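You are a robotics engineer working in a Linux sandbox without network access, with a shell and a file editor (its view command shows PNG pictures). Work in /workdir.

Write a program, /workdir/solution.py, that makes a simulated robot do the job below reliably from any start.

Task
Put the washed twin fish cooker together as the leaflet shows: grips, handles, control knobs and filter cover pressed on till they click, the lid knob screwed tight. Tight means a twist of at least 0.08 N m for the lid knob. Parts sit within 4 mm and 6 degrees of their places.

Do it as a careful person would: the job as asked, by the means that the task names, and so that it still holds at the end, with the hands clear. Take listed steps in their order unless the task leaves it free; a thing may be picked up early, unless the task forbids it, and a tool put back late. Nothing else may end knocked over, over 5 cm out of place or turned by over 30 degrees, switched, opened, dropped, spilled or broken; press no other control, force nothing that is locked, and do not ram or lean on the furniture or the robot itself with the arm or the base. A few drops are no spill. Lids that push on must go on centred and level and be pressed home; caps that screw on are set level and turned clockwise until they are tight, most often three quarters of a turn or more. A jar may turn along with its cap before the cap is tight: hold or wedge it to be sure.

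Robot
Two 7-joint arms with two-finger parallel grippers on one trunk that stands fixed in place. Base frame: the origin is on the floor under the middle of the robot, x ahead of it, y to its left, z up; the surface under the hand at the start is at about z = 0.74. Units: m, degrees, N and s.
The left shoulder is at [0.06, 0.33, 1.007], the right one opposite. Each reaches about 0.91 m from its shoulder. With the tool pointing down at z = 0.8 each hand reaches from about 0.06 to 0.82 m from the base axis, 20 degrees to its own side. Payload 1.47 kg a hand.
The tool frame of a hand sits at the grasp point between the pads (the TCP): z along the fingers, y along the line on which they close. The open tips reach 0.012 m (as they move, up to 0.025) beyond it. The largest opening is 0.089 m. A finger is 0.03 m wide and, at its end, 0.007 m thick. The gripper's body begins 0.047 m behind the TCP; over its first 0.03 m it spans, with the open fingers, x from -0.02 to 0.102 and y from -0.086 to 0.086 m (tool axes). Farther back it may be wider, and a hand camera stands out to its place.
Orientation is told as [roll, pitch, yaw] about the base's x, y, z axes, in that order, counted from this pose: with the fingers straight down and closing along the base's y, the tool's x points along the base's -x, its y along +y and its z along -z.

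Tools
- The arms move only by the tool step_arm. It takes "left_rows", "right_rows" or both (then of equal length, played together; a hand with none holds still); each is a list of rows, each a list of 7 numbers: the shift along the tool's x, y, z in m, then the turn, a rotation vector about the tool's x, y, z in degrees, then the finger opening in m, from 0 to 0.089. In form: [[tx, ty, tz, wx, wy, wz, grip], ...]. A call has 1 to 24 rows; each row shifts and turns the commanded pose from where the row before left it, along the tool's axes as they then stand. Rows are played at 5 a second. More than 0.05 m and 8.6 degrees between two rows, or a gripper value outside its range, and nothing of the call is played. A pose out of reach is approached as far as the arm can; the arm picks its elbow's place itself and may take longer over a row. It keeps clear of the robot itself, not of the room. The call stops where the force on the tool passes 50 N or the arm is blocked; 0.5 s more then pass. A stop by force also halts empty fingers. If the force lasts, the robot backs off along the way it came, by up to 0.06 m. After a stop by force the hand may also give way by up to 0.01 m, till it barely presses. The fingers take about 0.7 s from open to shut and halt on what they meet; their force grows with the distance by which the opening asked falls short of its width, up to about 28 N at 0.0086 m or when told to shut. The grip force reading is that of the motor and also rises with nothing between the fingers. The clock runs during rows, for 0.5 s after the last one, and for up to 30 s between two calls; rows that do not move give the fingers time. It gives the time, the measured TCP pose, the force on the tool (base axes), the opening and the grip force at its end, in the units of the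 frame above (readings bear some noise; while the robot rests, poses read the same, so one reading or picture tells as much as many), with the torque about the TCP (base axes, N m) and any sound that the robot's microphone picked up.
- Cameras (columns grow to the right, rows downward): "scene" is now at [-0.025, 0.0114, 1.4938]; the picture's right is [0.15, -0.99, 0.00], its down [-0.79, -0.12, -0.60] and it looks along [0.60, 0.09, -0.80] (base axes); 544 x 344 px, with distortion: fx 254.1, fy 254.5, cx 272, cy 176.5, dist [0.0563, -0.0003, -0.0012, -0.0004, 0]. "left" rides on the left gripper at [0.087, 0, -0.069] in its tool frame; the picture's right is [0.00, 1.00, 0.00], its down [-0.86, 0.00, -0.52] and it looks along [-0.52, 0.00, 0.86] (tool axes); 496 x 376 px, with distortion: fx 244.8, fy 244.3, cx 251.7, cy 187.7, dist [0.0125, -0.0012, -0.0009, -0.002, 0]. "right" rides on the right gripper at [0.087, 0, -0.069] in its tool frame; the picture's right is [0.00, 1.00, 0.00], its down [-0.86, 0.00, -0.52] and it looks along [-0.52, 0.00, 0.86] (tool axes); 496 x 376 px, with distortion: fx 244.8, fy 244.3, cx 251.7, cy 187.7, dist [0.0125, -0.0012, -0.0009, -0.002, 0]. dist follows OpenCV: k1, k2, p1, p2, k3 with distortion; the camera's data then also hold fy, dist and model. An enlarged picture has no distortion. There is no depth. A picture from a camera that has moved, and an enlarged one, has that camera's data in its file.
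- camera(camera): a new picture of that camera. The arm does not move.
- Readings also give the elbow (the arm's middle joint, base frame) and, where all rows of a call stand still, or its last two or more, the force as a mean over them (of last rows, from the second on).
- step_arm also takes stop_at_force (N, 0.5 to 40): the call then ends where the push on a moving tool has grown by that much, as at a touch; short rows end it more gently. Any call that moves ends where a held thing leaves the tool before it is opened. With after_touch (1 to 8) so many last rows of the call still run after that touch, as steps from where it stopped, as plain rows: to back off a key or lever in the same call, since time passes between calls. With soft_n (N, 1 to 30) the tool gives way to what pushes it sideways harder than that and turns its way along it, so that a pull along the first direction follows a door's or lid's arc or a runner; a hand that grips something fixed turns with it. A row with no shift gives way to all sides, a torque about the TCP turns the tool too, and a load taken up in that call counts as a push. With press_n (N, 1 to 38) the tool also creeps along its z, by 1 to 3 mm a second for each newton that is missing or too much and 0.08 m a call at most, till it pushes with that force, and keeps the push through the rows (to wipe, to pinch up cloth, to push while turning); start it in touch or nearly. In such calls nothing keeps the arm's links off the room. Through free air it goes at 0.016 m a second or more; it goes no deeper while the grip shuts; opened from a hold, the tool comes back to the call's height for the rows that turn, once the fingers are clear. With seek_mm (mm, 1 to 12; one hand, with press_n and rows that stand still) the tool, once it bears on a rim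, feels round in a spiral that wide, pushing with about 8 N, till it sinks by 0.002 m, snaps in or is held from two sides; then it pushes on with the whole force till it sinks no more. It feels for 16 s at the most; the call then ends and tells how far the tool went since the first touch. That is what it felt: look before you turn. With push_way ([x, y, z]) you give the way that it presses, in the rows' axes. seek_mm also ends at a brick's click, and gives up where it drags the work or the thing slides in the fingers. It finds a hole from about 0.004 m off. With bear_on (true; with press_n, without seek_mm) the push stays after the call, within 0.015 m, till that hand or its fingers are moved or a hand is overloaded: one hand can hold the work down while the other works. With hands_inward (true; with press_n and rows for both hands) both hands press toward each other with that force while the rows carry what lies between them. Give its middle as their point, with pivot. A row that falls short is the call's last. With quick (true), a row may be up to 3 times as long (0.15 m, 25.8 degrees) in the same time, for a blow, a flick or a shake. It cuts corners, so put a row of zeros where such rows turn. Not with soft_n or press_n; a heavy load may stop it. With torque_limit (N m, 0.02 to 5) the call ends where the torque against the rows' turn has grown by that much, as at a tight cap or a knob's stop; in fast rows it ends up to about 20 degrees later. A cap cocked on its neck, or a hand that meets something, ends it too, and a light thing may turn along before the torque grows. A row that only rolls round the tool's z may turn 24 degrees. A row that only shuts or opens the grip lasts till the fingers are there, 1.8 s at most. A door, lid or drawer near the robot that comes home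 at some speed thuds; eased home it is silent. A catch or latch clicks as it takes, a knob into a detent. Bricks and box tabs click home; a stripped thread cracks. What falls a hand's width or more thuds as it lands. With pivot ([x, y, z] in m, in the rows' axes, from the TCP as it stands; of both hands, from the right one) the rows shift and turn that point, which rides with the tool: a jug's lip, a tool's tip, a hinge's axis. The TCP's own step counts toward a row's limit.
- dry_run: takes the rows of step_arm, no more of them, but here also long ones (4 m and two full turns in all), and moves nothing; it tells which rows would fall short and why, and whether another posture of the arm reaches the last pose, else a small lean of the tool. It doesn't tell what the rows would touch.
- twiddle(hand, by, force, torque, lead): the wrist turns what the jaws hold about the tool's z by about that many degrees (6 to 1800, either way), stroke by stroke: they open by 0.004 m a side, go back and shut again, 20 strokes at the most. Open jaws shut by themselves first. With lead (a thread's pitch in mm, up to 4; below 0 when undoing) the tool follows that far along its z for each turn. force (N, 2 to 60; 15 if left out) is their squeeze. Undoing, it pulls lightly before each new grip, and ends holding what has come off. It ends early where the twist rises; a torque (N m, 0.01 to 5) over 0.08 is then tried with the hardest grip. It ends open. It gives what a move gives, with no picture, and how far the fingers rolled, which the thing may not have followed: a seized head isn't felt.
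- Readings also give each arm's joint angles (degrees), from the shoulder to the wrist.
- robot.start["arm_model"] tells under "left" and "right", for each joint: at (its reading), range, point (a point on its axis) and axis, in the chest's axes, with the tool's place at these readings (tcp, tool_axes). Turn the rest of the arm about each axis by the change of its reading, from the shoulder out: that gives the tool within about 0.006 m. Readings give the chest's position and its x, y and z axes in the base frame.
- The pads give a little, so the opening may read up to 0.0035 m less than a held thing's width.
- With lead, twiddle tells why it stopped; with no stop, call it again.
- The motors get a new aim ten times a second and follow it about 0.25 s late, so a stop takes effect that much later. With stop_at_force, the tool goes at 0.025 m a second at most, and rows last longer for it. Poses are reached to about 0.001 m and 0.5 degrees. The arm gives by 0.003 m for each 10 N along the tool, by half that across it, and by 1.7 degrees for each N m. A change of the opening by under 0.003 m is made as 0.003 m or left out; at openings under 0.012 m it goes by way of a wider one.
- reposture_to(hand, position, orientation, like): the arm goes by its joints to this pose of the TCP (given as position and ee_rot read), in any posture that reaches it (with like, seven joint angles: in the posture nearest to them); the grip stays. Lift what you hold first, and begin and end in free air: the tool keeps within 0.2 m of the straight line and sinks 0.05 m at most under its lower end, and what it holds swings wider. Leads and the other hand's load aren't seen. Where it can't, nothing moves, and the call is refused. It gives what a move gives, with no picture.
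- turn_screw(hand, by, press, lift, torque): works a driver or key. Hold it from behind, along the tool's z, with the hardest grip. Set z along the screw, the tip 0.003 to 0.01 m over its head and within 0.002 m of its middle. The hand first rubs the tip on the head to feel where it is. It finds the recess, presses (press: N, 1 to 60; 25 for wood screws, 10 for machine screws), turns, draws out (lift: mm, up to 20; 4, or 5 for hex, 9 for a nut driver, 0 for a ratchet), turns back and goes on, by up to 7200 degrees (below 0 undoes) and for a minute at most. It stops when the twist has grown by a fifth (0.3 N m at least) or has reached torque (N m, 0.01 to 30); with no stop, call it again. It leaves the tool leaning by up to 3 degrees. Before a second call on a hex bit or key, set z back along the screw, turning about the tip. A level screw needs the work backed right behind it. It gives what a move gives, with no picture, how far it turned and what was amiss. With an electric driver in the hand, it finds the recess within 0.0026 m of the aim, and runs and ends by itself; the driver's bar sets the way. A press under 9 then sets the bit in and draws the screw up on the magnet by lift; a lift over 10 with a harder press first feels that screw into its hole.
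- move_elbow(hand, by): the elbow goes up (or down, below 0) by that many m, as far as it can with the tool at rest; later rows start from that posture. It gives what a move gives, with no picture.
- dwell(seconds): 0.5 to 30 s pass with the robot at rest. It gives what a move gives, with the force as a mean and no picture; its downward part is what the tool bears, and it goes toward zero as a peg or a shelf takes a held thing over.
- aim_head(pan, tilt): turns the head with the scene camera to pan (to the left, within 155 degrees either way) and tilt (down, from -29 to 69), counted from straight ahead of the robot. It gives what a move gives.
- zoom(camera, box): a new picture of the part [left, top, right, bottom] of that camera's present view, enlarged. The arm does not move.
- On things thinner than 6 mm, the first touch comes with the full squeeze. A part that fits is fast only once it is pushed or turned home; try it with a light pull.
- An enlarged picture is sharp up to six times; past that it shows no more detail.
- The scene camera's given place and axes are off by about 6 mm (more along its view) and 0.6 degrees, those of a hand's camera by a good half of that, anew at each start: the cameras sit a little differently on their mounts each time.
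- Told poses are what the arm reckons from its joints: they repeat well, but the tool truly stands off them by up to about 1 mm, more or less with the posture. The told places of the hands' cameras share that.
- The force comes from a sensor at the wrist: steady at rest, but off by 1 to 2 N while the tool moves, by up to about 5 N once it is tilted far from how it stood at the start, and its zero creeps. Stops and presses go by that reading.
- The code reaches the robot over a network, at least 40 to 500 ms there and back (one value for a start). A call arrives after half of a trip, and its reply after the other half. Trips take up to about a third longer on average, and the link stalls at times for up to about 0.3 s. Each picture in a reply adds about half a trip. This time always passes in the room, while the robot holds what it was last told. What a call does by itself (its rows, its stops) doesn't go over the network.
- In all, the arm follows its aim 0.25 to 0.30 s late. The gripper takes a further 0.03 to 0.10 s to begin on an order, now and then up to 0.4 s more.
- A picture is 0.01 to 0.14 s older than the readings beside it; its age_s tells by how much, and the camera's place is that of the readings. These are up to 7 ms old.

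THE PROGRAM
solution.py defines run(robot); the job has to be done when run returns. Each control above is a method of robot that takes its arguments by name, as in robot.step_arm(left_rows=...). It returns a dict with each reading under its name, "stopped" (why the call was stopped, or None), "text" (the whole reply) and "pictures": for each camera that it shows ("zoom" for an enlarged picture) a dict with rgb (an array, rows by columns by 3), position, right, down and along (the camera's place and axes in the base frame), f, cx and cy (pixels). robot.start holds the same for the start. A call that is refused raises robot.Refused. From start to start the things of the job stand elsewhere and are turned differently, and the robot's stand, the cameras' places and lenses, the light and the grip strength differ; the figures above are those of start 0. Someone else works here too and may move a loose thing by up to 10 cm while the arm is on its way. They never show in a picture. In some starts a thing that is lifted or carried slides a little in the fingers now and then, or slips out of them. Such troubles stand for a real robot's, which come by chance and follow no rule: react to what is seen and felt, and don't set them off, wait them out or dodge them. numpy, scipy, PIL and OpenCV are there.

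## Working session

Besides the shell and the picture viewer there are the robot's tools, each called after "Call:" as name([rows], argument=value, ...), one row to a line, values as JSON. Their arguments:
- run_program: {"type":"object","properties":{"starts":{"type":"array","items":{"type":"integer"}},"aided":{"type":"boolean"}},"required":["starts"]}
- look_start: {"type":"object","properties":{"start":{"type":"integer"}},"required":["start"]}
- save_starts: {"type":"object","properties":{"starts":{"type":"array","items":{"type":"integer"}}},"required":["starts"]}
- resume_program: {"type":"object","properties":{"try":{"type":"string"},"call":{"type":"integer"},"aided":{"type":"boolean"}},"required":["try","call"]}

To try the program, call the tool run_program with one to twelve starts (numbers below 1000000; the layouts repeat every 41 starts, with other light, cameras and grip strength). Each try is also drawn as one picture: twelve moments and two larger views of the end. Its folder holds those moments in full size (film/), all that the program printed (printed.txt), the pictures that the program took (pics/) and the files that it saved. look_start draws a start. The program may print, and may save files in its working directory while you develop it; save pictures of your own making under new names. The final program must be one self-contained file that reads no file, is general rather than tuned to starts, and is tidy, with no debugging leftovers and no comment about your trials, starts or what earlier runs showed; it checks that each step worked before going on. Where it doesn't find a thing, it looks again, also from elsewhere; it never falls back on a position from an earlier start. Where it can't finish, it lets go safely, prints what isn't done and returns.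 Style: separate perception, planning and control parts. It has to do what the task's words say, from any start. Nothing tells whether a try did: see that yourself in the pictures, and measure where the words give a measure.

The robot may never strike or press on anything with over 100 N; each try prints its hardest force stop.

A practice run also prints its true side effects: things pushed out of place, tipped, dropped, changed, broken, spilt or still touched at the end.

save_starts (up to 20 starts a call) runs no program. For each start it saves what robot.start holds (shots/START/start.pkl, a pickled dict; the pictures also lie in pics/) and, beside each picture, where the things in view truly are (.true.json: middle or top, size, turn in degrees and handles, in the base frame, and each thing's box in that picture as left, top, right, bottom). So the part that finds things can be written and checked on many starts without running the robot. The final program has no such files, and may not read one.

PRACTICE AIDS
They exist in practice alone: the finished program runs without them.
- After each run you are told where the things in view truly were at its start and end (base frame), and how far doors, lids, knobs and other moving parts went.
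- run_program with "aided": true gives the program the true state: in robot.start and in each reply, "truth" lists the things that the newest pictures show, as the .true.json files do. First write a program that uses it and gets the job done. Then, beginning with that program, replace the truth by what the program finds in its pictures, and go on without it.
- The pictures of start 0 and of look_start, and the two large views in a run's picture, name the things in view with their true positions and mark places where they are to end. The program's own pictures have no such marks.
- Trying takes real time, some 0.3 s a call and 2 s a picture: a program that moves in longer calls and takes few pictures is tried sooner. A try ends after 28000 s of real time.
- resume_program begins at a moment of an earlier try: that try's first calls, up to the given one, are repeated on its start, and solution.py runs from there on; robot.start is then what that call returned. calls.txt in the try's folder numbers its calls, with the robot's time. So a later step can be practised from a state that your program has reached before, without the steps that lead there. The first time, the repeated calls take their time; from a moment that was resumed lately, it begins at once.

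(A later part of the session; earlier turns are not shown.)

```bash
cd /workdir && cat src/f_arm.py src/g_plan.py
```

```text
# ======================================================================================
# Planning: postures, routes and grasps
# ======================================================================================


class Setback(Exception):
    """Something did not go as planned."""


def signed_angle(a, b, axis):
    return np.degrees(np.arctan2(dot(np.cross(a, b), axis), dot(a, b)))[..., 0]


class Arm:
    """The kinematics of one arm, taken from the robot's own description.

    The swivels are how far its elbow may be swung to the left from straight up, the best first.
    """

    BALL = 0.057

    def __init__(self, start, side, swivels):
        self.swivels = swivels
        description = start["arm_model"][side]
        chest = pose(start["chest position"], np.array(start["chest axes"]).T)
        self.limits = np.array(description["range"], float) + (8, -8)
        self.limits[3] += (-8, 0)
        points = apply(chest, description["point"])
        axes = unit(np.array(description["axis"]) @ chest[:3, :3].T)
        undo = np.eye(4)
        for i, reading in enumerate(description["at"]):
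            points[i], axes[i] = apply(undo, points[i]), undo[:3, :3] @ axes[i]
            undo = about(points[i], turn(axes[i], -reading)) @ undo
        self.points, self.axes, self.shoulder = points, axes, points[0]
        self.twists = np.zeros((7, 4, 4))
        self.twists[:, :3, :3], self.twists[:, :3, 3] = np.cross(np.eye(3), axes[:, None]), np.cross(points, axes)
        self.stretched = undo @ chest @ pose(description["tcp"], np.array(description["tool_axes"]).T)
        self.sense = np.sign(axes[:, 1] + axes[:, 2])
        self.upper, self.fore = (points[3] - points[0])[::2], (points[4] - points[3])[::2]
        self.hand = (self.stretched[:3, 3] - points[4])[::2]
        inward = -np.sign(self.shoulder[1])
        halts = [self.facing_out(self.shoulder + (ahead, inward * aside, 0.12), 25)
                 for ahead, aside in ((0.42, 0.1), (0.38, 0.28), (0.55, 0.2))]
        self.vias = [np.array([0, 0, 0, 100, 0, 70, 0]), *self.solve(halts)[0]]

    def links(self, joints):
        """How each link is moved from the stretched posture, for rows of joint angles."""
        angles = np.radians(np.atleast_2d(joints))[..., None, None]
        moves = np.eye(4) + np.sin(angles) * self.twists + (1 - np.cos(angles)) * (self.twists @ self.twists)
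        for i in range(1, 7):
            moves[:, i] = moves[:, i - 1] @ moves[:, i]
        return moves

    def tools(self, joints):
        return self.links(joints)[:, 6] @ self.stretched

    def balls(self, joints):
        """The middles of balls that cover the elbow, the forearm and the wrist."""
        elbow, wrist, across = self.points[3], self.points[4], self.axes[3]
        marks = [(3, elbow + share * (wrist - elbow) + side * width * across)
                 for share, width in ((0, 0.08), (0, 0), (0.25, 0.04), (0.5, 0.01)) for side in (-1, 1)]
        marks += [(4, wrist + side * 0.05 * across - back * UP) for side in (-1, 1) for back in (0, 0.08)]
        marks += [(5, self.points[6] - 0.07 * UP)]
        moves = self.links(joints)
        return np.stack([moves[:, link, :3] @ np.r_[point, 1] for link, point in marks], 1)

    def allows(self, joints):
        return ((joints > self.limits[:, 0]) & (joints < self.limits[:, 1])).all(-1)

    def track(self, joints, tools):
        """The postures that the arm passes through when rows take it along the poses: it moves its joints least."""
        result = []
        for goal in tools:
            for _ in range(2):
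                moves = self.links(joints)[0]
                tool = moves[6] @ self.stretched
                axes = (moves[:, :3, :3] @ self.axes[..., None])[..., 0]
                points = (moves[:, :3, :3] @ self.points[..., None])[..., 0] + moves[:, :3, 3]
                jacobian = np.c_[np.cross(axes, tool[:3, 3] - points), axes].T
                step = jacobian.T @ np.linalg.solve(jacobian @ jacobian.T + 1e-5 * np.eye(6), difference(goal, tool))
                joints = joints + np.degrees(step)
            result.append(joints)
        return np.array(result)

    def solve(self, tools, swivel=None):
        """The postures for tool poses, and the reach that is left to spare in each."""
        swivel = np.radians(self.swivels[0] if swivel is None else swivel)
        tools = np.reshape(tools, (-1, 4, 4))
        forward = tools[:, :3, 2]
        heel = tools[:, :3, 3] - self.hand[1] * forward
        upper, fore = np.linalg.norm(self.upper), np.linalg.norm(self.fore)
        pitch_axis = unit(np.cross(heel - self.shoulder, forward))
        for _ in range(8):
            wrists = heel - self.hand[0] * np.cross(pitch_axis, forward)
            span = np.linalg.norm(wrists - self.shoulder, axis=1, keepdims=True)
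            line = (wrists - self.shoulder) / span
            level = unit(np.cross(UP, line))
            lift = np.cos(swivel) * np.cross(line, level) + np.sin(swivel) * level
            hinge = np.cross(lift, line)
            cosine = np.clip((upper ** 2 + span ** 2 - fore ** 2) / (2 * upper * span), -1, 1)
            elbows = self.shoulder + upper * (cosine * line + np.sqrt(1 - cosine ** 2) * lift)
            upper_axis = self._roll_axis(unit(elbows - self.shoulder), hinge, self.upper)
            fore_axis = self._roll_axis(unit(wrists - elbows), hinge, self.fore)
            pitch_axis = unit(np.cross(fore_axis, forward) + 0.15 * pitch_axis)
        shoulder_axis = unit(np.cross(UP, upper_axis) + 1e-6 * hinge)
        shoulder_axis *= np.sign(dot(shoulder_axis, hinge))
        joints = np.stack([signed_angle(np.array([0, 1.0, 0]), shoulder_axis, UP),
                           signed_angle(UP, upper_axis, shoulder_axis),
                           signed_angle(shoulder_axis, hinge, upper_axis),
                           signed_angle(upper_axis, fore_axis, hinge),
                           signed_angle(hinge, pitch_axis, fore_axis),
                           signed_angle(fore_axis, forward, pitch_axis),
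                           signed_angle(pitch_axis, -tools[:, :3, 1], forward)], 1)
        return joints * self.sense, upper + fore - span[:, 0]

    @staticmethod
    def _roll_axis(direction, hinge, link):
        """The roll axis of a link whose far joint is set off to the side."""
        side, length = unit(link)
        return length * direction - side * np.cross(hinge, direction)

    def facing_out(self, position, lean=0.0, spin=0.0):
        """The tool leaning outward at a position. Without spin its camera is on the far side."""
        rotation = turn(UP, heading(position - self.shoulder)) @ turn((0, 1, 0), -lean) @ turn(UP, 180 - spin)
        return pose(position, rotation) @ DOWN

    def arc(self, start, goal):
        """Poses round the shoulder from start to goal, with the wrist turned the way that its range allows."""
        ends = []
        for tool in (start, goal):
            out = tool[:3, 3] - self.shoulder
            relative = inverse(self.facing_out(tool[:3, 3])) @ tool
            spin = heading((relative[0, 0] + relative[1, 1], relative[1, 0] - relative[0, 1]))
            tilt = Rotation.from_matrix(turn(UP, -spin) @ relative[:3, :3]).as_rotvec()
            ends.append(np.r_[heading(out), spin, np.hypot(*out[:2]), out[2], tilt])
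        change = np.abs(ends[1] - ends[0])
        count = int(max(change[0] / 2, change[1] / 6, change[2:4].max() / 0.02, change[4:].max() / 0.1)) + 1
        return np.array([self.facing_out(self.shoulder + turn(UP, azimuth) @ (radius, 0, height), 0, spin)
                         @ nudged(np.eye(4), np.r_[0, 0, 0, tilt])
                         for azimuth, spin, radius, height, *tilt in np.linspace(*ends, count + 1)[1:]])

    def within_reach(self, tools, pivot, spare):
        """The poses kept off the shoulder, and leant outward about a point in the tool's frame as far as needed."""
        tools = np.reshape(tools, (-1, 4, 4)).copy()
        out = (tools[:, :3, 3] - self.shoulder) * (1, 1, 0)
        nearest = np.interp(tools[:, 2, 3] - self.shoulder[2], (-0.13, 0.0), (0.15, 0.30))
        tools[:, :3, 3] += unit(out) * np.maximum(nearest - np.linalg.norm(out, axis=1), 0)[:, None]
        leans = np.arange(0, 61, 4.0)
        for i in np.flatnonzero(self.solve(tools)[1] < spare):
            def leant(angle):
                return about(apply(tools[i], pivot), turn(np.cross(out[i], UP), angle)) @ tools[i]
            slacks = np.maximum.accumulate(self.solve([leant(angle) for angle in leans])[1])
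            tools[i] = leant(np.interp(spare, slacks, leans))
        return tools


@dataclass
class Leg:
    """A stretch of a route: tool poses and postures, gone through by rows or in a swing of the joints."""
    tools: np.ndarray
    joints: np.ndarray
    swing: bool = False


class Router:
    """Finds routes for a hand with a given opening and load, which is (boxes, pose in the tool's frame)."""

    MARGIN, TIGHT, ELBOW_MARGIN = 0.014, 0.002, 0.012
    SWING_HEIGHT, CEILING = 1.02, 1.16

    def __init__(self, arm, space, opening, load=None):
        self.arm, self.space, self.boxes, self.load = arm, space, gripper_boxes(opening), load
        self.pivot = apply(load[1], corners(load[0])).mean((0, 1)) if load else np.zeros(3)

    def clearance(self, tools, enough):
        result = self.space.clearance(tools, self.boxes, enough)
        return np.minimum(result, self.space.clearance(tools @ self.load[1], self.load[0], enough)) if self.load else result

    def elbow_room(self, joints):
        return self.space.distance(self.arm.balls(joints)).min(1) - Arm.BALL

    def _passable(self, joints, start):
        """Whether the arm keeps its limits and its distance, or at least gets no nearer to anything than it is."""
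        room = min(self.ELBOW_MARGIN, self.elbow_room(start)[0] - 2 * MM)
        return (self.arm.allows(joints) | ~self.arm.allows(start)).all() and self.elbow_room(joints).min() >= room

    def _glide(self, joints, tools, margin):
        if self.clearance(tools, max(margin, 0) + MM).min() < margin:
            return None
        postures = self.arm.track(joints, tools)
        arrives = gap(self.arm.tools(postures[-1])[0], tools[-1])[0] < 3 * MM
        return Leg(tools, postures) if arrives and self._passable(postures, joints) else None

    def _chain(self, joints, stretches):
        legs = []
        for tools, margin in stretches:
            leg = self._glide(legs[-1].joints[-1] if legs else joints, tools, margin)
            if leg is None:
                return None
            legs.append(leg)
        return legs

    def _margin_at(self, tool):
        return min(self.clearance(tool, self.MARGIN)[0] - 0.5 * MM, self.TIGHT)

    def reachable(self, tools, *ends):
        spare = min(0.012, *self.arm.solve(np.array(ends))[1]) - 1e-4
        return self.arm.within_reach(tools, self.pivot, spare)

    def straight(self, joints, start, goal):
        tools = np.array([*self.reachable(between(start, goal), start, goal)[:-1], goal])
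        return self._chain(joints, [(tools, min(self._margin_at(start), self._margin_at(goal)))])

    def _lift(self, start, goal, height, inset=0.0):
        """The tops over start and goal, and the stretches up from the one and down to the other.

        An inset moves the tops toward the robot's middle, away from the wall.
        """
        tops, ways = [], []
        for end in (start, goal):
            rise = max(height - end[2, 3], 0)
            knee = raised(end, min(rise, 0.07))
            tops.append(shifted(raised(end, rise), (0, -np.sign(end[1, 3]) * inset * (rise > 0.1), 0)))
            ways.append(np.array([end, *self.reachable([*between(end, knee), *between(knee, tops[-1])], start, goal)]))
        return tops, (ways[0][1:], self._margin_at(start)), (ways[1][::-1], self._margin_at(goal))

    def by_rows(self, joints, start, goal):
        """Up, across as low as it is safe, and down."""
        for height in np.arange(min(max(start[2, 3] + 0.02, goal[2, 3]), self.CEILING - MM), self.CEILING, 0.015):
            tops, up, down = self._lift(start, goal, height)
            across = self.reachable(self.arm.arc(*tops), start, goal)
            if self.clearance(across, self.MARGIN).min() >= self.MARGIN:
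                return self._chain(joints, [up, (across, self.TIGHT), down])
        return None

    def _swing(self, start, goal):
        joints = np.linspace(start, goal, int(np.abs(goal - start).max() / 4) + 2)
        tools = self.arm.tools(joints)
        gaps = self.clearance(tools, 2 * self.MARGIN)
        clear = gaps.min() >= max(min(gaps[0], gaps[-1]) - 3 * MM, self.TIGHT) and self._passable(joints, start)
        return Leg(tools, joints, True) if clear else None

    def by_swing(self, joints, start, goal):
        """Up, over by the joints, which sets the posture anew, and down."""
        for rise, inset in ((0, 0), (0, 0.12), (0.07, 0)):
            _, up, down = self._lift(start, goal, self.SWING_HEIGHT + rise, inset)
            first = self._chain(joints, [up])
            if first is None:
                continue
            risen = first[0].joints[-1]
            for swivel in self.arm.swivels:
                posture = self.arm.solve(down[0][0], swivel)[0][0]
                last = self.arm.allows(posture) and self._chain(posture, [down])
                if not last:
                    continue
                vias = [np.r_[via[:6], (risen[6] + posture[6]) / 2] for via in self.arm.vias]
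                for stops in [[risen, posture]] + [[risen, via, posture] for via in vias]:
                    swings = [self._swing(a, b) for a, b in itertools.pairwise(stops)]
                    if all(swings):
                        swings[-1].tools[-1] = down[0][0]
                        return first + swings + last
        return None

    def route(self, joints, start, goal):
        """The legs from start to goal, or None. The last leg comes down from above the goal."""
        distance, angle = gap(start, goal)
        sideways = np.linalg.norm((start - goal)[:2, 3])
        ways = [self.by_rows, self.by_swing] if self.load or distance < 0.1 else [self.by_swing, self.by_rows]
        if angle < 45 and sideways < 0.01 + 0.8 * abs(start[2, 3] - goal[2, 3]) and sideways < 0.08:
            ways.insert(0, self.straight)
        return next(filter(None, (way(joints, start, goal) for way in ways)), None)


@dataclass(eq=False)
class Grasp:
    """The tool's pose in a thing's frame. Askew pads don't lie flat on its faces."""
    hold: np.ndarray
    width: float
    cost: float
    pinch: Pinch
    askew: bool

    @property
    def seated(self):
        """The hold when the thing is in its seat."""
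        return rolled_holds(self)[-1] if self.pinch.slant else self.hold


@functools.cache
def grasps_of(kind):
    """All the ways to take a kind of thing by its pinches."""
    result, itself = [], Space([(kind.shape.boxes, np.eye(4))])
< truncated lines 295-306 >
...              for bite in [7] if pinch.slant else np.arange(-12, max(ahead.max() + 2, 7), 2):
                    covered = ((np.abs(aside) < 15) & (ahead < bite)).mean()
                    if covered > 0.25:
                        cost = 3 * (1 - covered) + 1.5 * bool(roll) + 0.02 * np.linalg.norm(
                            np.subtract(pinch.centre, kind.pinches[0].centre)[:2]) * (not pinch.slant)
                        found.append(Grasp(tool @ pose((0, 0, bite * MM - tip_reach(width))), width, cost, pinch, bool(roll)))
            gaps = itself.clearance([grasp.hold for grasp in found], gripper_boxes(width + 4 * MM), 2 * MM)
            result += [grasp for grasp, room in zip(found, gaps) if room > 1.2 * MM or pinch.slant]
    return result


def about_flange(grasp, angle):
    """A turn about the edge of the flange that a slanted pinch holds, which lowers the far side."""
    side = np.sign(grasp.pinch.centre[1])
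    return about(np.array([0, side * 103, 98]) * MM, turn((1, 0, 0), side * angle))


def rolled_holds(grasp):
    """The holds that the tool passes through as it rolls a slanted pinch upright."""
    return np.array([about_flange(grasp, angle) @ grasp.hold for angle in np.linspace(0, abs(grasp.pinch.slant), 6)])


@dataclass
class Transfer:
    """A plan to take a thing with a hand and to set it down in a place, or to pass it to the other hand."""
    hand: object
    grasp: Grasp
    opening: float
    place: np.ndarray
    final: bool = False
    taken_by: Grasp = None


class Planner:
    """Chooses hands, grasps and places from what is known of the scene."""

    HOVER = 0.045

    def __init__(self, scene, hands):
        self.scene, self.hands = scene, hands

    def other(self, hand):
        return self.hands[self.hands[0] is hand]

    def bodies(self, hand, without=None, parked=True):
        """What is in a hand's way, with the other arm parked or as it is."""
        result = [(thing.boxes, thing.pose) for thing in self.scene.parts + self.scene.fixtures
                  if not thing.borne_by([without])]
        result += [(np.array([[(-0.06, -0.06, -0.4), (0.06, 0.06, 0.07)]]), pose(each.arm.shoulder)) for each in self.hands]
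        other = self.other(hand)
        joints = other.arm.solve(other.home)[0] if parked else other.joints
        balls = other.arm.balls(joints)[0]
        return result + [(np.stack([balls - 0.05, balls + 0.05], 1), np.eye(4)),
                         (gripper_boxes(other.width), other.home if parked else other.pose)]

    def router(self, hand):
        load = hand.load and (hand.load.boxes, hand.load.offset)
        return Router(hand.arm, Space(self.bodies(hand, hand.load, False)), hand.width, load)

    def rate(self, hand, thing, place, grasps, rise=0.01, holds=None):
        """What each grasp costs with the thing in a place (inf if it won't do), and the best opening for it."""
        tools = place @ np.reshape([grasp.hold for grasp in grasps] if holds is None else holds, (-1, 4, 4))
        costs, openings = np.full(len(grasps), np.inf), np.zeros(len(grasps))
        tilts = np.degrees(np.arccos(np.clip(-tools[:, 2, 2], -1, 1)))
        usable = np.flatnonzero(tilts < 76)
        if not len(usable):
            return costs, openings
        lifted = tools[usable].copy()
        lifted[:, 2, 3] += rise
        joints, slacks = hand.arm.solve(lifted)
        costs[usable] = np.where(hand.arm.allows(joints) & (slacks > 3 * MM), (tilts[usable] / 30) ** 2
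                                 + ramp(slacks, 0.02, 0) + 1.5 * ramp(np.abs(joints[:, 6]), 120, 167), np.inf)
        bodies = self.bodies(hand, thing)
        around, with_thing = Space(bodies), Space(bodies + [(thing.boxes, place)])
        widths = np.array([grasp.width for grasp in grasps])
        for width in set(widths):
            group = np.flatnonzero(np.isfinite(costs) & (widths == width))
            if len(group):
                shut = around.clearance(tools[group], gripper_boxes(width), 3 * MM)
                costs[group] += np.where(shut > 1.2 * MM, ramp(shut, 3 * MM, 0) * 2, np.inf)
            group = group[np.isfinite(costs[group])]
            if len(group):
                choices = np.unique(np.minimum(width + np.array([5, 8, 13, 22]) * MM, WIDEST))
                way_in = tools[group, None] @ np.array([pose((0, 0, -back)) for back in (0, 0.02, self.HOVER)])
                gaps = np.array([with_thing.clearance(way_in, gripper_boxes(opening), 6 * MM).reshape(-1, 3).min(1)
                                 for opening in choices])
                best = (np.minimum(gaps, 3 * MM) + 0.3 * gaps + 0.01 * choices[:, None]).argmax(0)
                room, openings[group] = gaps[best, np.arange(len(group))], choices[best]
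                costs[group] += np.where(room > 1.2 * MM, ramp(room, 3 * MM, 0) * 2
                                         + ramp(openings[group] - width, 13 * MM, 3 * MM), np.inf)
        usable = np.flatnonzero(np.isfinite(costs))
        if len(usable):
            room = around.distance(hand.arm.balls(hand.arm.solve(tools[usable])[0])).min(1) - Arm.BALL
            costs[usable] += np.where(room > Router.ELBOW_MARGIN, ramp(room, 0.04, 0), np.inf)
        return costs, openings

    def picks(self, hand, thing, grasps):
        """The grasps that can take the thing where it lies, as (cost, grasp, opening), the best first."""
        costs, openings = self.rate(hand, thing, thing.pose, grasps)
        costs = costs + [grasp.cost + thing.failures(grasp) for grasp in grasps]
        return [(costs[i], grasps[i], openings[i]) for i in np.argsort(costs) if np.isfinite(costs[i])]

    def seatings(self, thing, step, seat):
        """The ways in which the assembling hand can set the thing on its seat, as (cost, grasp, place)."""
        grasps = [grasp for grasp in grasps_of(thing.kind) if not grasp.askew
                  and (step.joint == RESTS or grasp.pinch.centre == thing.kind.pinches[0].centre)
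                  and (step.joint != SCREWS or grasp.hold[2, 2] < -0.999)]
        holds = [grasp.seated for grasp in grasps]
        hand, result = self.hands[0], []
        for yaw in np.arange(0, 360, max(thing.kind.period, 60)):
            place = raised(seat, step.drop * MM) @ flat(0, 0, 0, yaw)
            costs = self.rate(hand, thing, place, grasps, step.hover, holds)[0]
            if thing.kind is POT:
                costs += self.rate(hand, thing, raised(place, step.hover), grasps, 0.07)[0] / 4
            result += [(cost, grasp, place) for cost, grasp in zip(costs, grasps) if np.isfinite(cost)]
        return sorted(result, key=lambda way: way[0] + way[1].cost)

    def can_carry(self, hand, thing, grasp, place):
        """Whether there are routes to the thing and, with it, on to the place."""
        space, start = Space(self.bodies(hand, thing)), thing.pose @ grasp.hold
        router = Router(hand.arm, space, grasp.width, (thing.boxes, inverse(grasp.hold)))
        if thing.base is hand:
            return router.route(hand.joints, start, place @ grasp.hold)
        hover = start @ pose((0, 0, -self.HOVER))
        legs = Router(hand.arm, Space(self.bodies(hand)), min(grasp.width + 0.022, WIDEST)).route(
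            hand.arm.solve(hand.home)[0][0], hand.home, hover)
        return legs and router.route(hand.arm.track(legs[-1].joints[-1], between(hover, start))[-1], start, place @ grasp.hold)

    def direct(self, thing, step, seatings, choosy):
        """A transfer by the assembling hand from where the thing lies to its seat. A choosy one shuns awkward grasps."""
        hand, limit = self.hands[0], 1.5 * seatings[0][0] + seatings[0][1].cost + (3 if choosy else np.inf)
        picks = {grasp: (cost, opening) for cost, grasp, opening in self.picks(hand, thing, list({way[1]: 0 for way in seatings}))}
        ways = [(picks[grasp][0] + 1.5 * cost, grasp, place) for cost, grasp, place in seatings if grasp in picks]
        for cost, grasp, place in sorted(ways, key=lambda way: way[0])[:12]:
            if cost < limit and self.can_carry(hand, thing, grasp, raised(place, step.hover)):
                return Transfer(hand, grasp, picks[grasp][1], place, final=True)
        return None

    def spots(self, hand, thing, rest):
        """Free places on the table within the reach of this hand and the assembling one, the best first."""
        reaches = [self.hands[0].arm.shoulder[:2], hand.arm.shoulder[:2]]
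        grid = [point for point in itertools.product(np.arange(0.2, 0.76, 0.025), np.arange(-0.4, 0.9, 0.025))
                if all(0.26 < np.linalg.norm(point - shoulder) < 0.7 for shoulder in reaches)]
        places = np.array([flat(x, y, MAT_TOP, 0) for x, y in grid])[:, None] @ np.array(
            [flat(0, 0, 0, yaw) for yaw in range(0, 360, 30)])
        points = apply(rest, corners(thing.boxes).reshape(-1, 3))
        places, outline = places.reshape(-1, 4, 4), np.array([[points.min(0), points.max(0)]])
        standing = Space([(other.boxes, other.pose) for other in self.scene.parts + self.scene.fixtures
                          if not other.borne_by([thing]) and other.corners[:, 2].max() > MAT_TOP + 4 * MM])
        room = standing.clearance(places, outline, 0.05)
        feet = corners(outline)[0] @ places[:, :3, :3].transpose(0, 2, 1) + places[:, None, :3, 3]
        free = (room > 0.012) & self.scene.on_table(feet, 0.015).all(1)
        places, room = places[free], room[free]
        if not len(places):
            return places
        depths = self.scene.mat_depths(np.linspace(feet[free, ::2], feet[free, ::2][:, (1, 3, 0, 2)], 6))
        even = (depths.min((0, 2)) > 0.01) | (depths.max((0, 2)) < -0.01)
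        places[:, 2, 3] = np.where(depths.max((0, 2)) > 0, MAT_TOP, TABLE_TOP)
        places = places @ rest
        costs = (3 * np.linalg.norm(places[:, :2, 3] - thing.middle[:2], axis=1) + 2 * ramp(room, 0.05, 0.01)
                 + ~even * 0.15 / np.ptp(outline[..., :2]) - 0.08 * (places[:, :3, :3] * thing.pose[:3, :3]).sum((1, 2))
                 + sum(2 * ramp(np.linalg.norm(places[:, :2, 3] - shoulder, axis=1), 0.58, 0.7) for shoulder in reaches))
        return places[np.argsort(costs)]

    def staging(self, hand, thing, picks, rest, onward, leads_on=lambda: True):
        """A transfer that lays the thing down in the given rest where the assembling hand has an onward grasp."""
        picks = [pick for pick in picks if (rest @ pick[1].hold)[2, 2] < -0.3][:80]
        grasps, tries = [pick[1] for pick in picks], 0
        for place in self.spots(hand, thing, rest)[:500] if picks else ():
            costs = self.rate(hand, thing, place, grasps)[0] + [pick[0] for pick in picks]
            if not np.isfinite(costs.min()) or self.rate(self.hands[0], thing, place, onward)[0].min() > 2.5:
                continue
            _, grasp, opening = picks[costs.argmin()]
            if self.can_carry(hand, thing, grasp, raised(place, 0.02)):
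                with thing.supposed_at(place):
                    if leads_on():
                        return Transfer(hand, grasp, opening, place)
            tries += 1
            if tries > 25:
                break
        return None

    def standing(self, hand, thing, picks, step, seatings):
        """A transfer that stands the thing upright where the assembling hand can take it to its seat."""
        return self.staging(hand, thing, picks, np.eye(4), list({way[1]: 0 for way in seatings})[:30],
                            lambda: self.direct(thing, step, seatings, True))

    def shifting(self, hand, thing, picks):
        """A transfer that lays a toppled thing where it can be taken from its top."""
        rest = pose(-UP * (corners(thing.boxes) @ thing.pose[2, :3]).min(), thing.pose[:3, :3])
        onward = [grasp for grasp in grasps_of(thing.kind) if grasp.hold[2, 2] < -0.75 and (rest @ grasp.hold)[2, 2] < -0.7]
        return self.staging(hand, thing, picks, rest, onward) if onward and tilt_of(rest) > 30 else None

    def passing(self, giver, thing, picks):
        """A transfer that holds an overturned thing out to the other hand, which takes it from its top."""
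        taker = self.other(giver)
        takes = sorted((grasp for grasp in grasps_of(thing.kind) if grasp.hold[2, 2] < -0.98 and not grasp.askew),
                       key=lambda grasp: grasp.cost + 40 * grasp.hold[2, 2])
        across = unit(taker.arm.shoulder - giver.arm.shoulder)
        meeting = (giver.arm.shoulder + taker.arm.shoulder) / 2 + (0.42, 0, 0.07)
        for _, grasp, opening in picks[:30]:
            giving = Space([(gripper_boxes(width), grasp.hold) for width in (grasp.width, grasp.width + 0.012)])
            fitting = [take for take in takes if min(giving.clearance(take.hold, gripper_boxes(width), 4 * MM)[0]
                                                     for width in (take.width, take.width + 0.012)) > 3 * MM]
            for take, spin in itertools.product(fitting[:4], range(0, 360, 30)):
                line = unit(grasp.hold[:3, 2] - take.hold[:3, 2])
                rotation = turn(across, spin) @ Rotation.align_vectors([across], [line])[0].as_matrix()
                place = pose(meeting, rotation)
                if all(self.can_pose(hand, thing, place @ hold @ pose((0, 0, -back)))
                       for hand, hold in ((giver, grasp.hold), (taker, take.hold)) for back in (0, 0.1)):
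                    if self.can_carry(giver, thing, grasp, place):
                        return Transfer(giver, grasp, opening, place, taken_by=take)
        return None

    def can_pose(self, hand, thing, tool):
        joints, slack = hand.arm.solve(tool)
        router = Router(hand.arm, Space(self.bodies(hand, thing)), WIDEST)
        return (slack[0] > 0.02 and hand.arm.allows(joints)[0] and abs(joints[0, 6]) < 130
                and router.clearance(tool, 0.03)[0] > 0.025 and router.elbow_room(joints)[0] > 0.025)

    def transfer(self, thing, step, seat, choosy):
        """The next transfer that brings the thing to its seat, or nearer to it."""
        seatings = self.seatings(thing, step, seat)
        if not seatings:
            raise Setback(f"the seat of the {thing.kind.name} is out of reach")
        plan = None if choosy and tilt_of(thing.pose) > 5 else self.direct(thing, step, seatings, choosy)
        if plan:
            return plan
        options = [(hand, picks) for hand in self.hands if (picks := self.picks(hand, thing, grasps_of(thing.kind)))]
        options.sort(key=lambda option: option[1][0][0])
        for hand, picks in options:
            plan = plan or self.standing(hand, thing, picks, step, seatings)
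        plan = plan or self.direct(thing, step, seatings, False)
        for way, (hand, picks) in itertools.product((self.shifting, self.passing), options):
            plan = plan or way(hand, thing, picks)
        if plan is None:
            raise Setback(f"no hand can take the {thing.kind.name} where it lies")
        return plan
```

```bash
cd /workdir && sed -n 133,155p src/g_plan.py && cat src/h_control.py
```

```text
@functools.cache
def grasps_of(kind):
    """All the ways to take a kind of thing by its pinches."""
    result, itself = [], Space([(kind.shape.boxes, np.eye(4))])
    for pinch in kind.pinches:
        frame = flat(*np.array(pinch.centre) * MM, pinch.yaw) @ pose(rotation=turn((1, 0, 0), pinch.slant))
        xs, zs = np.meshgrid(np.linspace(-0.45, 0.45, 7) * pinch.length, np.linspace(-0.48, 0.48, 20) * pinch.height)
        pitches = (0,) if pinch.slant else (-5, 5, *range(-180, 180, 10))
        for roll in (0,) if pinch.slant or pinch.length < 10 else (0, -12, 12):
            width = (pinch.width + pinch.height * np.sin(np.radians(abs(roll)))) * MM
            found = []
            for pitch, flip in itertools.product(pitches, (0, 180)):
                sine, cosine = np.sin(np.radians(pitch)), np.cos(np.radians(pitch))
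                aside, ahead = xs * cosine - zs * sine, -xs * sine - zs * cosine
                tool = frame @ pose(rotation=turn((0, 1, 0), pitch) @ turn((1, 0, 0), roll) @ turn(UP, flip)) @ DOWN
                for bite in [7] if pinch.slant else np.arange(-12, max(ahead.max() + 2, 7), 2):
                    covered = ((np.abs(aside) < 15) & (ahead < bite)).mean()
                    if covered > 0.25:
                        cost = 3 * (1 - covered) + 1.5 * bool(roll) + 0.02 * np.linalg.norm(
                            np.subtract(pinch.centre, kind.pinches[0].centre)[:2]) * (not pinch.slant)
                        found.append(Grasp(tool @ pose((0, 0, bite * MM - tip_reach(width))), width, cost, pinch, bool(roll)))


# ======================================================================================
# Control: moving, feeling and looking with the hands
# ======================================================================================


@dataclass(frozen=True)
class Pace:
    """The longest shift and turn of one row."""
    shift: float
    turn: float


BRISK, STEADY, GENTLE, CREEP = Pace(0.04, 8.0), Pace(0.025, 6.0), Pace(0.01, 2.5), Pace(0.0025, 1.5)


class Link:
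    """The robot, its newest readings and the clicks that it has heard."""

    def __init__(self, robot):
        self.robot, self.readings = robot, robot.start
        self.clicked = False

    def call(self, tool, **arguments):
        """Makes a call. A part has clicked from when it snaps on till when it pops off."""
        self.readings = getattr(self.robot, tool)(**arguments)
        for sound in re.findall(r"\b(snap|click|pop)", self.readings["text"].partition("heard:")[2].partition("\n")[0]):
            self.clicked = sound != "pop"
        return self.readings

    def picture(self, camera, box=None):
        if box is None:
            return self.robot.camera(camera=camera)["pictures"][camera]
        return self.robot.zoom(camera=camera, box=box)["pictures"]["zoom"]


def roll_pitch_yaw(rotation):
    yaw = heading(rotation[:, 0])
    pitch = heading((np.hypot(*rotation[:2, 0]), -rotation[2, 0]))
    rest = turn((0, 1, 0), -pitch) @ turn(UP, -yaw) @ rotation
    return [float(heading(rest[1:, 1])), float(pitch), float(yaw)]


class Hand:
    """One arm with its gripper and camera. Its home is out of the other arm's way."""

    def __init__(self, link, side, swivels, home, lean):
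        self.link, self.side = link, side
        self.arm = Arm(link.readings, side, swivels)
        self.home = self.arm.facing_out(self.arm.shoulder + home, lean)
        self.camera = Camera(link.readings["pictures"][side], self.pose)
        self.opening, self.load = WIDEST, None

    def read(self, name):
        return np.array(self.link.readings[f"{self.side}_{name}"])

    @property
    def pose(self):
        return pose(self.read("position"), Rotation.from_euler("xyz", self.read("ee_rot"), degrees=True).as_matrix()) @ DOWN

    @property
    def joints(self):
        return self.read("joint angles")

    @property
    def width(self):
        return float(np.clip(self.read("gripper_width"), 0, WIDEST))

    def play(self, steps, **options):
        """Plays steps along the tool's axes. Tells whether a touch that was asked for has ended them."""
        rows = [[*map(float, step), float(self.opening)] for step in steps]
        stopped = self.link.call("step_arm", **{f"{self.side}_rows": rows}, **options)["stopped"]
        if stopped and not (options and "force" in stopped or "seek_mm" in options):
            raise Setback(f"the {self.side} hand was {stopped}")
        return bool(stopped)

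    def follow(self, path, pace, **options):
        """Moves through the poses, easing in and out. Tells whether it ended at a touch."""
        path = [self.pose, *path]
        steps = np.array([difference(b, a) for a, b in itertools.pairwise(path)])
        lengths = np.maximum(np.linalg.norm(steps[:, :3], axis=1) / pace.shift,
                             np.degrees(np.linalg.norm(steps[:, 3:], axis=1)) / pace.turn)
        marks = np.r_[0, np.cumsum(lengths + 1e-9)]
        for begin, end in itertools.pairwise(np.linspace(0, marks[-1], int(marks[-1] / 20) + 2)):
            count = int(np.ceil(end - begin))
            shares = np.r_[0.3, 0.7, np.ones(count - 2), 0.7, 0.3] if count > 2 else np.ones(count)
            places = np.interp(begin + (end - begin) * np.cumsum(shares) / shares.sum(), marks, np.arange(len(marks)))
            legs = np.minimum(places.astype(int), len(steps) - 1)
            poses = [self.pose] + [nudged(path[leg], steps[leg] * (place - leg)) for leg, place in zip(legs, places)]
            moves = [difference(inverse(a) @ b, np.eye(4)) for a, b in itertools.pairwise(poses)]
            if self.play([np.r_[move[:3], np.degrees(move[3:])] for move in moves] + [np.zeros(6)], **options):
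                return True
        return False

    def move(self, goal, pace=GENTLE, **options):
        """Goes straight to the pose and corrects what the readings show to be left. Tells whether it touched."""
        for _ in range(3):
            if alike(self.pose, goal, 0.4 * MM, 0.4):
                break
            if self.follow([goal], pace, **options):
                return True
        return False

    def swing(self, goal, posture):
        """Goes by the joints, in parts short enough for the tool to stay near the straight line."""
        halfway = (self.joints + posture) / 2
        middle, ends = self.arm.tools(halfway)[0], np.array([self.pose[:3, 3], goal[:3, 3]])
        divisible = np.abs(posture - self.joints).max() > 20
        if not divisible or (np.linalg.norm(middle[:3, 3] - ends.mean(0)) < 0.15 and middle[2, 3] > ends[:, 2].min() - 0.03):
            try:
                stopped = self.link.call("reposture_to", hand=self.side, position=goal[:3, 3].tolist(),
                                         orientation=roll_pitch_yaw((goal @ DOWN)[:3, :3]), like=posture.tolist())["stopped"]
            except self.link.robot.Refused as refusal:
                if not divisible:
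                    raise Setback(f"the {self.side} arm can't swing there: {refusal}") from refusal
            else:
                if stopped:
                    raise Setback(f"the {self.side} hand was {stopped}")
                return
        self.swing(middle, halfway)
        self.swing(goal, posture)

    def travel(self, legs):
        for leg in legs:
            if leg.swing:
                self.swing(leg.tools[-1], leg.joints[-1])
            elif not all(alike(self.pose, tool, MM, 1) for tool in leg.tools):
                self.follow(leg.tools, STEADY if self.load else BRISK)

    def grip(self, opening):
        self.opening = min(opening, WIDEST)
        if abs(self.width - self.opening) > 1.5 * MM:
            self.play([np.zeros(6)])

    def hold(self, thing):
        """Notes what the hand holds from now on, or that it holds nothing."""
        if self.load and self.load.base is self:
            self.load.attach(None)
        self.load = thing
        if thing:
            thing.attach(self)

    def back_off(self, distance):
        self.move(self.pose @ pose((0, 0, -distance)), STEADY)

    def press(self, force, lean=0.3, **options):
        """Pushes down with the force and eases off again. A lean toward the shoulder makes up for the arm's give."""
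        way = unit(lean * unit((self.arm.shoulder - self.pose[:3, 3]) * (1, 1, 0)) - UP) @ self.pose[:3, :3]
        self.play([np.zeros(6)] * 6, press_n=force, push_way=way.tolist(), **options)
        self.play([np.zeros(6)] * 6, press_n=1, push_way=way.tolist())

    def twiddle(self, angle, torque, lead):
        """Turns what the jaws hold. Tells whether it has become tight."""
        reply = self.link.call("twiddle", hand=self.side, by=angle, force=15, torque=torque, lead=lead)
        self.opening = self.width
        return "rose to the torque" in reply["text"]

    def look(self, points=None):
        """A new view, enlarged to the points if any are given."""
        picture = self.link.picture(self.side, None if points is None else self.camera.box_around(points, self.pose))
        return View(picture, self.camera, self.pose, [(gripper_boxes(self.width)[:9], self.pose)])
```

```bash
cd /workdir && cat src/i_job.py
```

```text
# ======================================================================================
# The job
# ======================================================================================


class Crew:
    """The two hands, what is known of the room, and moves along planned routes."""

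    def __init__(self, robot):
        self.link, self.scene = Link(robot), Scene()
        self.left = Hand(self.link, "left", (0, 15, -15), (0.41, 0.29, 0.15), 20)
        self.right = Hand(self.link, "right", (20, 35, 5), (0.44, 0.09, 0.55), 90)
        self.planner = Planner(self.scene, [self.left, self.right])

    def route(self, hand, goal):
        legs = self.planner.router(hand).route(hand.joints, hand.pose, goal)
        if not legs:
            raise Setback(f"the {hand.side} hand has no safe route")
        return legs

    def go(self, hand, goal):
        hand.travel(self.route(hand, goal))

    def park(self, hand):
        if not alike(hand.pose, hand.home, 0.01, 5):
            self.go(hand, hand.home)

    def make_way_for(self, hand):
        self.park(self.planner.other(hand))


class Lookout:
    """Takes the cameras to where they can see, and keeps the scene up to date."""

    EYES = {"right": [(0.70, -0.04), (0.68, -0.30), (0.42, -0.26)],
            "left": [(0.42, 0.04), (0.62, 0.25), (0.38, 0.50), (0.60, 0.64), (0.44, 0.78)]}
    EYE_HEIGHT = 1.19
    AREA = (0.1, -0.65), (1.0, 1.05)

    def __init__(self, crew):
        self.crew, self.scene = crew, crew.scene
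        self.sought = set()

    def head_view(self, picture=None):
        picture = picture or self.crew.link.picture("scene")
        return View(picture, Camera(picture, np.eye(4)), np.eye(4))

    def find_table(self):
        views = [self.head_view(self.crew.link.readings["pictures"]["scene"])]
        for pan in (0, -20, 20, 0):
            self.scene.find([TABLE], views, (0, -1), (1.4, 1.4), 6 * MM)
            for table in self.scene.all(TABLE):
                self.scene.fixtures += [Thing(WALL, table.pose), Thing(UNSEEN, table.pose)]
                return
            self.crew.link.call("aim_head", pan=pan, tilt=50)
            views.append(self.head_view())
        raise Setback("the table can't be made out")

    def put_eye(self, hand, eye):
        """Takes the hand's camera to a point, looking straight down. Tells whether it can get there."""
        tool = hand.arm.facing_out(eye, 28)
        try:
            self.crew.go(hand, shifted(tool, eye - apply(tool, hand.camera.pose[:3, 3])))
        except Setback:
            return False
        return True

    def view_from(self, hand, eye):
        """A whole and an enlarged view straight down from a point, if the hand's camera can get there."""
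        middle = eye * (1, 1, 0) + TABLE_TOP * UP + 0.19 * np.array([(1, 0, 0), (-1, 0, 0)])
        return [hand.look(), hand.look(middle)] if self.put_eye(hand, eye) else []

    def sweep(self, shift=(0, 0, 0)):
        """Views of the whole table."""
        views = []
        for hand in (self.crew.right, self.crew.left):
            self.crew.make_way_for(hand)
            for eye in self.EYES[hand.side]:
                views += self.view_from(hand, np.array([*eye, self.EYE_HEIGHT]) + shift)
        return views

    def survey(self):
        """Finds everything on the table and calibrates the hands' cameras on it."""
        scene, views = self.scene, []
        self.find_table()
        for shift in ((0, 0, 0), (-0.05, 0.06, -0.06), (0.04, 0.1, -0.04)):
            views += self.sweep(shift)
            for hand in self.crew.planner.hands:
                calibrate_on_fingers(hand.camera, [view for view in views if view.camera is hand.camera and view.whole])
            for view in views:
                view.place()
            scene.find(PARTS, views, *self.AREA, 3 * MM)
            if all(len(scene.all(kind)) == kind.count for kind in PARTS):
                break
        if not scene.all(HOUSING):
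            raise Setback("the housing can't be found")
        overview = [view for view in views if view.whole] + [self.head_view()]
        scene.find([WIDE_MAT, NARROW_MAT], overview, (0, -0.8), (1.1, 1.2), 5 * MM)
        scene.find([LEAFLET], overview, (0.55, -0.8), (1.3, 1.2), 5 * MM)
        scene.fixtures = [thing for thing in scene.fixtures if thing.kind is not UNSEEN]
        self.calibrate(views)
        scene.fixtures += [Thing(STAND, heater.pose) for heater in scene.all(HEATER)]

    def calibrate(self, views):
        """Adds views of the housing from all round, and fits the cameras along with the parts."""
        scene, hand, housing = self.scene, self.crew.left, self.scene.all(HOUSING)[0]
        for spin in (-120, -40, 40, 120):
            self.crew.go(hand, hand.arm.facing_out(housing.pose[:3, 3] + 0.26 * UP, 8, spin))
            views.append(hand.look())
        scene.calibrate(views)

    def check_on(self, hand, thing):
        """Looks for a thing from where the hand is, then from higher up, then all over the table."""
        enough = Scene.LIKELY if thing in self.sought or thing.kind is HOUSING else Scene.SURE
        score = self.scene.refind(thing, [hand.look(), hand.look(thing.corners)], 0.12)
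        if score < enough and not hand.load:
            eye = np.r_[thing.middle[:2], self.EYE_HEIGHT - 0.06]
            views = self.view_from(hand, eye + 0.05 * unit((hand.arm.shoulder - eye) * (1, 1, 0)))
            score = self.scene.refind(thing, views, 0.2) if views else score
            if score < Scene.SURE:
                score = self.scene.refind(thing, self.sweep(), 0.6)
            self.sought.add(thing)
        if score < Scene.LIKELY:
            raise Setback(f"the {thing.kind.name} can't be found")
        return score

    def oversee(self, hand, thing):
        """Measures the cooker from above, and in it a part and what bears that. Returns its share of edges found."""
        cooker, *parts = thing.stack
        self.put_eye(hand, cooker.pose[:3, 3] + 0.42 * UP)
        views = [hand.look(cooker.corners)]
        share = self.scene.gauge(cooker, views)
        if share < 0.22:
            share = self.check_on(hand, cooker)
        if parts and thing.kind not in BULKY:
            views.append(hand.look(thing.corners))
        for part in parts:
            share = self.scene.gauge(part, views)
        return share


class Fitter:
    """Takes the parts to their seats and fastens them."""

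    SAG = 2
    PROBES = np.vstack([np.zeros((2, 2)), circle(1.4, count=6)[[0, 3, 1, 4, 2, 5]]]) * MM

    def __init__(self, crew, lookout):
        self.crew, self.lookout, self.scene, self.planner = crew, lookout, crew.scene, crew.planner
        self.mounted, self.fallback = [], None

    def mount(self, step):
        """Does one step of the leaflet."""
        base = [thing for thing in self.scene.all(HOUSING) + self.mounted if thing.kind is step.base][step.which]
        loose = [thing for thing in self.scene.all(step.part) if thing not in self.mounted]
        if not loose:
            raise Setback(f"the {step.part.name} can't be found")
        thing = min(loose, key=lambda thing: np.linalg.norm(thing.middle - self.crew.left.arm.shoulder))
        moves = setbacks = 0
        while thing not in self.mounted:
            if moves > 8:
                raise Setback(f"the {thing.kind.name} doesn't get to its seat")
            try:
                moves += self.advance(thing, step, base, moves < 2)
            except Setback:
                setbacks += 1
                self.recover()
                if setbacks > 5:
                    raise
                self.look_again(thing, base)

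    def advance(self, thing, step, base, choosy):
        """Makes one transfer, unless the thing isn't where the plan has it."""
        seat = base.pose @ pose(np.array(step.seat) * MM)
        plan = self.planner.transfer(thing, step, seat, choosy)
        thing.seat = inverse(base.pose) @ raised(plan.place, -step.drop * MM)
        if not self.take(plan, thing):
            return 0.3
        if plan.taken_by:
            plan = self.pass_on(plan, thing, step, seat)
        if plan.final:
            self.install(plan, thing, step, base)
        else:
            self.put_down(plan, thing)
        return 1

    def recover(self):
        """Leaves both hands empty and clear, with what they held back where it came from."""
        for hand in self.planner.hands:
            if hand.load and self.holds(self.fallback):
                with contextlib.suppress(Setback):
                    self.put_down(self.fallback, hand.load)
            if hand.load or hand.opening < hand.width - 2 * MM:
                hand.grip(hand.width + 0.012)
                hand.hold(None)
            if hand.pose[2, 3] < 0.95:
                with contextlib.suppress(Setback):
                    hand.move(hand.pose @ pose((0, 0, -0.03)), GENTLE, stop_at_force=10)

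    def look_again(self, thing, base):
        """Finds the cooker and a loose thing anew."""
        with contextlib.suppress(Setback):
            self.crew.make_way_for(self.crew.left)
            self.lookout.oversee(self.crew.left, base)
        if thing.base is None:
            hand = min(self.planner.hands, key=lambda hand: np.linalg.norm(thing.middle - hand.arm.shoulder))
            self.crew.make_way_for(hand)
            self.lookout.put_eye(hand, np.r_[thing.middle[:2], 1.13])
            with contextlib.suppress(Setback):
                self.lookout.check_on(hand, thing)

    @staticmethod
    def holds(plan):
        """Whether the fingers are as far apart as the grasp is wide."""
        return -min(4 * MM, plan.grasp.width / 2) < plan.hand.width - plan.grasp.width < 3 * MM

    def take(self, plan, thing):
        """Grips the thing. False if it isn't where the plan has it."""
        hand, planned = plan.hand, thing.pose
        hover = plan.grasp.hold @ pose((0, 0, -Planner.HOVER))
        self.crew.make_way_for(hand)
        hand.grip(plan.opening)
        self.crew.go(hand, planned @ hover)
        self.lookout.check_on(hand, thing)
        if not (alike(thing.pose, planned, 5 * MM, 8) and alike(hand.pose, planned @ hover, 0.01, 5)):
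            return False
        hand.move(thing.pose @ hover)
        self.close_on(plan, thing)
        self.fallback = Transfer(hand, plan.grasp, plan.opening, thing.pose)
        if plan.grasp.pinch.slant:
            thing.pose = thing.pose @ about_flange(plan.grasp, self.SAG)
        return True

    def close_on(self, plan, thing):
        hand, goal = plan.hand, thing.pose @ plan.grasp.hold
        hand.move(goal, GENTLE, stop_at_force=6)
        if alike(hand.pose, goal, 3 * MM, 3):
            hand.grip(0)
            if self.holds(plan):
                return hand.hold(thing)
            hand.grip(plan.opening)
        thing.failed.append(plan.grasp.hold)
        raise Setback(f"the fingers missed the {thing.kind.name}")

    def check_load(self, plan, view):
        """Checks that the hand still holds its load, and measures how it sits in the fingers."""
        if not self.holds(plan):
            raise Setback(f"the {plan.hand.load.kind.name} has slipped")
        self.scene.gauge_load(plan.hand, [view])

    def release(self, plan, thing, base=None):
        hand = plan.hand
        hand.grip(min(plan.opening, plan.grasp.width + 8 * MM))
        hand.hold(None)
        thing.attach(base)
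        hand.back_off(Planner.HOVER)

    def put_down(self, plan, thing):
        hand = plan.hand
        self.crew.go(hand, raised(plan.place, 0.02) @ inverse(thing.offset))
        self.check_load(plan, hand.look(thing.corners))
        hand.move(raised(plan.place, 0.012) @ inverse(thing.offset), GENTLE, stop_at_force=5)
        if not hand.move(raised(hand.pose, -0.025), CREEP, stop_at_force=4):
            raise Setback(f"nothing bears the {thing.kind.name}")
        self.release(plan, thing)
        thing.pose = pose((*thing.pose[:2, 3], plan.place[2, 3]), plan.place[:3, :3])
        thing.failed.clear()

    def pass_on(self, plan, thing, step, seat):
        """Passes the thing to the other hand. Returns that hand's transfer."""
        giver, taker, take = plan.hand, self.planner.other(plan.hand), plan.taken_by
        taking = Transfer(taker, take, take.width + 0.012, plan.place)
        self.crew.go(giver, plan.place @ inverse(thing.offset))
        self.check_load(plan, giver.look(thing.corners))
        taker.grip(taking.opening)
        for back in (0.1, Planner.HOVER):
            self.crew.go(taker, thing.pose @ take.hold @ pose((0, 0, -back)))
            view = taker.look(thing.corners)
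            view.blockers.append((gripper_boxes(giver.width), giver.pose))
            fit({thing: doubt(2, 2, 2, 2)}, [view], self.scene.parts, WIDE)
        taker.move(thing.pose @ take.hold @ pose((0, 0, -Planner.HOVER)))
        self.close_on(taking, thing)
        giver.grip(plan.grasp.width + 0.012)
        giver.hold(None)
        giver.back_off(0.1)
        self.crew.park(giver)
        picks = [(0, take, taking.opening)]
        self.fallback = self.planner.standing(taker, thing, picks, step, self.planner.seatings(thing, step, seat))
        if not self.fallback:
            raise Setback(f"there is no room to stand the {thing.kind.name}")
        return self.fallback

    def install(self, plan, thing, step, base):
        self.crew.link.clicked = False
        self.bring(plan, thing, step, base)
        (self.sink if plan.grasp.pinch.slant else self.land)(plan, thing, step, base)
        if step.joint == SCREWS:
            self.screw(plan, thing, base)
        for force in (24, 28):
            if step.joint == CLICKS and not self.crew.link.clicked:
                plan.hand.press(force)
        self.release(plan, thing, base)
        if step.joint == CLICKS and not self.crew.link.clicked:
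            self.push_home(plan, thing, base)
        self.inspect(plan.hand, thing, step)
        self.mounted.append(thing)
        floating = thing if step.joint == RESTS else base
        if floating.kind in FLOATING:
            self.straighten(plan, thing, floating)

    def aim(self, plan, thing, base, height):
        """Looks at the held thing and, unless that hides it, at its base.

        Returns the tool's pose that has the thing at a height over its seat.
        """
        view = plan.hand.look(np.vstack([base.corners, thing.corners]))
        self.check_load(plan, view)
        if thing.kind not in BULKY and self.scene.gauge(base, [view]) < 0.15:
            raise Setback(f"the {base.kind.name} isn't where it was")
        return raised(base.pose @ thing.seat, height) @ inverse(thing.offset)

    def bring(self, plan, thing, step, base):
        """Carries the thing to just over its seat."""
        hand, height = plan.hand, step.hover + step.drop * MM
        goal = raised(base.pose @ thing.seat, height) @ inverse(thing.offset)
        for _ in range(3):
            *before, descent = self.crew.route(hand, goal)
            hand.travel(before)
            planned, goal = goal, self.aim(plan, thing, base, height)
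            if alike(goal, planned, 0.01, 6):
                break
        path = goal @ inverse(planned) @ descent.tools
        hand.move(path[0])
        if hand.follow(path, GENTLE, stop_at_force=6):
            raise Setback(f"the {thing.kind.name} met something on its way in")

    def land(self, plan, thing, step, base):
        """Lines the thing up and lowers it into its seat. A floating base would follow a search, so it is probed."""
        hand, firm = plan.hand, base.kind not in FLOATING
        for probe in self.PROBES[:4] if firm else self.PROBES:
            for _ in range(3):
                goal = shifted(self.aim(plan, thing, base, step.hover + step.drop * MM), (*probe, 0))
                settled = alike(hand.pose, goal, 1.5 * MM, 1)
                hand.move(goal, GENTLE, stop_at_force=6)
                if settled:
                    break
            if self.lower(hand, thing, step, base, 4, firm):
                return
        raise Setback(f"the {thing.kind.name} doesn't go in")

    def sink(self, plan, thing, step, base):
        """Rolls a slanted pinch upright, with the thing partly in its base, and lowers it the rest of the way."""
        hand, place = plan.hand, thing.pose
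        holds = place @ rolled_holds(plan.grasp)
        hand.follow(holds, GENTLE)
        thing.pose = place
        if not any(self.lower(hand, thing, step, base, 7, True) for _ in range(3)):
            hand.follow(holds[::-1], GENTLE)
            thing.pose = place
            raise Setback(f"the {thing.kind.name} doesn't go in")

    def lower(self, hand, thing, step, base, force, search):
        """Lowers the thing till it bears. Unless it has passed the entry of its seat, lifts it again and says so."""
        def height():
            return thing.pose[2, 3] - (base.pose @ thing.seat)[2, 3]

        inside = (step.entry - max(2, 0.35 * (step.entry - step.drop))) * MM
        bears = hand.move(raised(hand.pose, -height() - 0.012), CREEP, stop_at_force=force)
        if search and height() > inside:
            hand.press(8, 0, seek_mm=5)
        if bears and height() < inside:
            return True
        hand.move(raised(hand.pose, step.hover + step.drop * MM - height()), GENTLE)
        return False

    def straighten(self, plan, thing, floating):
        """Shifts a part that lies loose in the cooker to the middle of its seat, by the thing that was set on last."""
        hand, hold = plan.hand, plan.grasp.seated
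        for slack in (1.5, 1.8, 2.1):
            if alike(floating.offset, floating.seat, slack * MM, 1.5):
                return
            hand.grip(plan.grasp.width + 8 * MM)
            self.crew.go(hand, thing.pose @ hold @ pose((0, 0, -Planner.HOVER)))
            if not hand.move(thing.pose @ hold, GENTLE, stop_at_force=5):
                hand.grip(0)
                before = hand.pose
                hand.move(floating.base.pose @ floating.seat @ inverse(floating.pose) @ before, CREEP, stop_at_force=9)
                floating.pose = hand.pose @ inverse(before) @ floating.pose
                hand.grip(plan.grasp.width + 8 * MM)
            hand.back_off(Planner.HOVER)
            self.lookout.oversee(hand, floating)

    def push_home(self, plan, thing, base):
        """Presses a thing that sits on its seat with the fingertips, till it clicks."""
        hand, pinch = plan.hand, plan.grasp.pinch
        top = apply(base.pose @ thing.seat, (np.array(pinch.centre) + pinch.height / 2 * UP) * MM)
        tool = pose(top, hand.pose[:3, :3]) @ pose((0, 0, -tip_reach(0)))
        hand.grip(0)
        hand.move(raised(tool, 0.015))
        hand.move(raised(tool, -0.003), CREEP, stop_at_force=4)
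        for force in (28, 36):
            if not self.crew.link.clicked:
                hand.press(force)
        hand.move(raised(tool, Planner.HOVER))
        if not self.crew.link.clicked:
            thing.attach(None)
            raise Setback(f"the {thing.kind.name} doesn't click")

    def screw(self, plan, thing, base):
        """Turns the thing clockwise till it is tight and down on its seat."""
        hand = plan.hand
        hand.press(4)
        tight = any(hand.twiddle(720, 0.15, 1.0) for _ in range(4))
        if not tight or thing.pose[2, 3] - (base.pose @ thing.seat)[2, 3] > 2.5 * MM:
            raise Setback(f"the {thing.kind.name} doesn't get tight on its seat")

    def inspect(self, hand, thing, step):
        """Checks that the thing that has been let go sits in its seat."""
        thing.offset = thing.seat
        share = self.lookout.oversee(hand, thing)
        if step.joint == RESTS and (share < 0.15 or not alike(thing.offset, thing.seat, 8 * MM, 8)):
            thing.attach(None)
            raise Setback(f"the {thing.kind.name} doesn't sit in its seat")


def run(robot):
    crew = Crew(robot)
    lookout = Lookout(crew)
    fitter = Fitter(crew, lookout)
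    try:
        lookout.survey()
        for step in STEPS:
            fitter.mount(step)
    except (Setback, robot.Refused) as trouble:
        fitter.recover()
        print(f"Stopped: {trouble}. Not mounted:", ", ".join(step.part.name for step in STEPS[len(fitter.mounted):]))
    for hand in (crew.left, crew.right):
        with contextlib.suppress(Setback):
            crew.park(hand)
```

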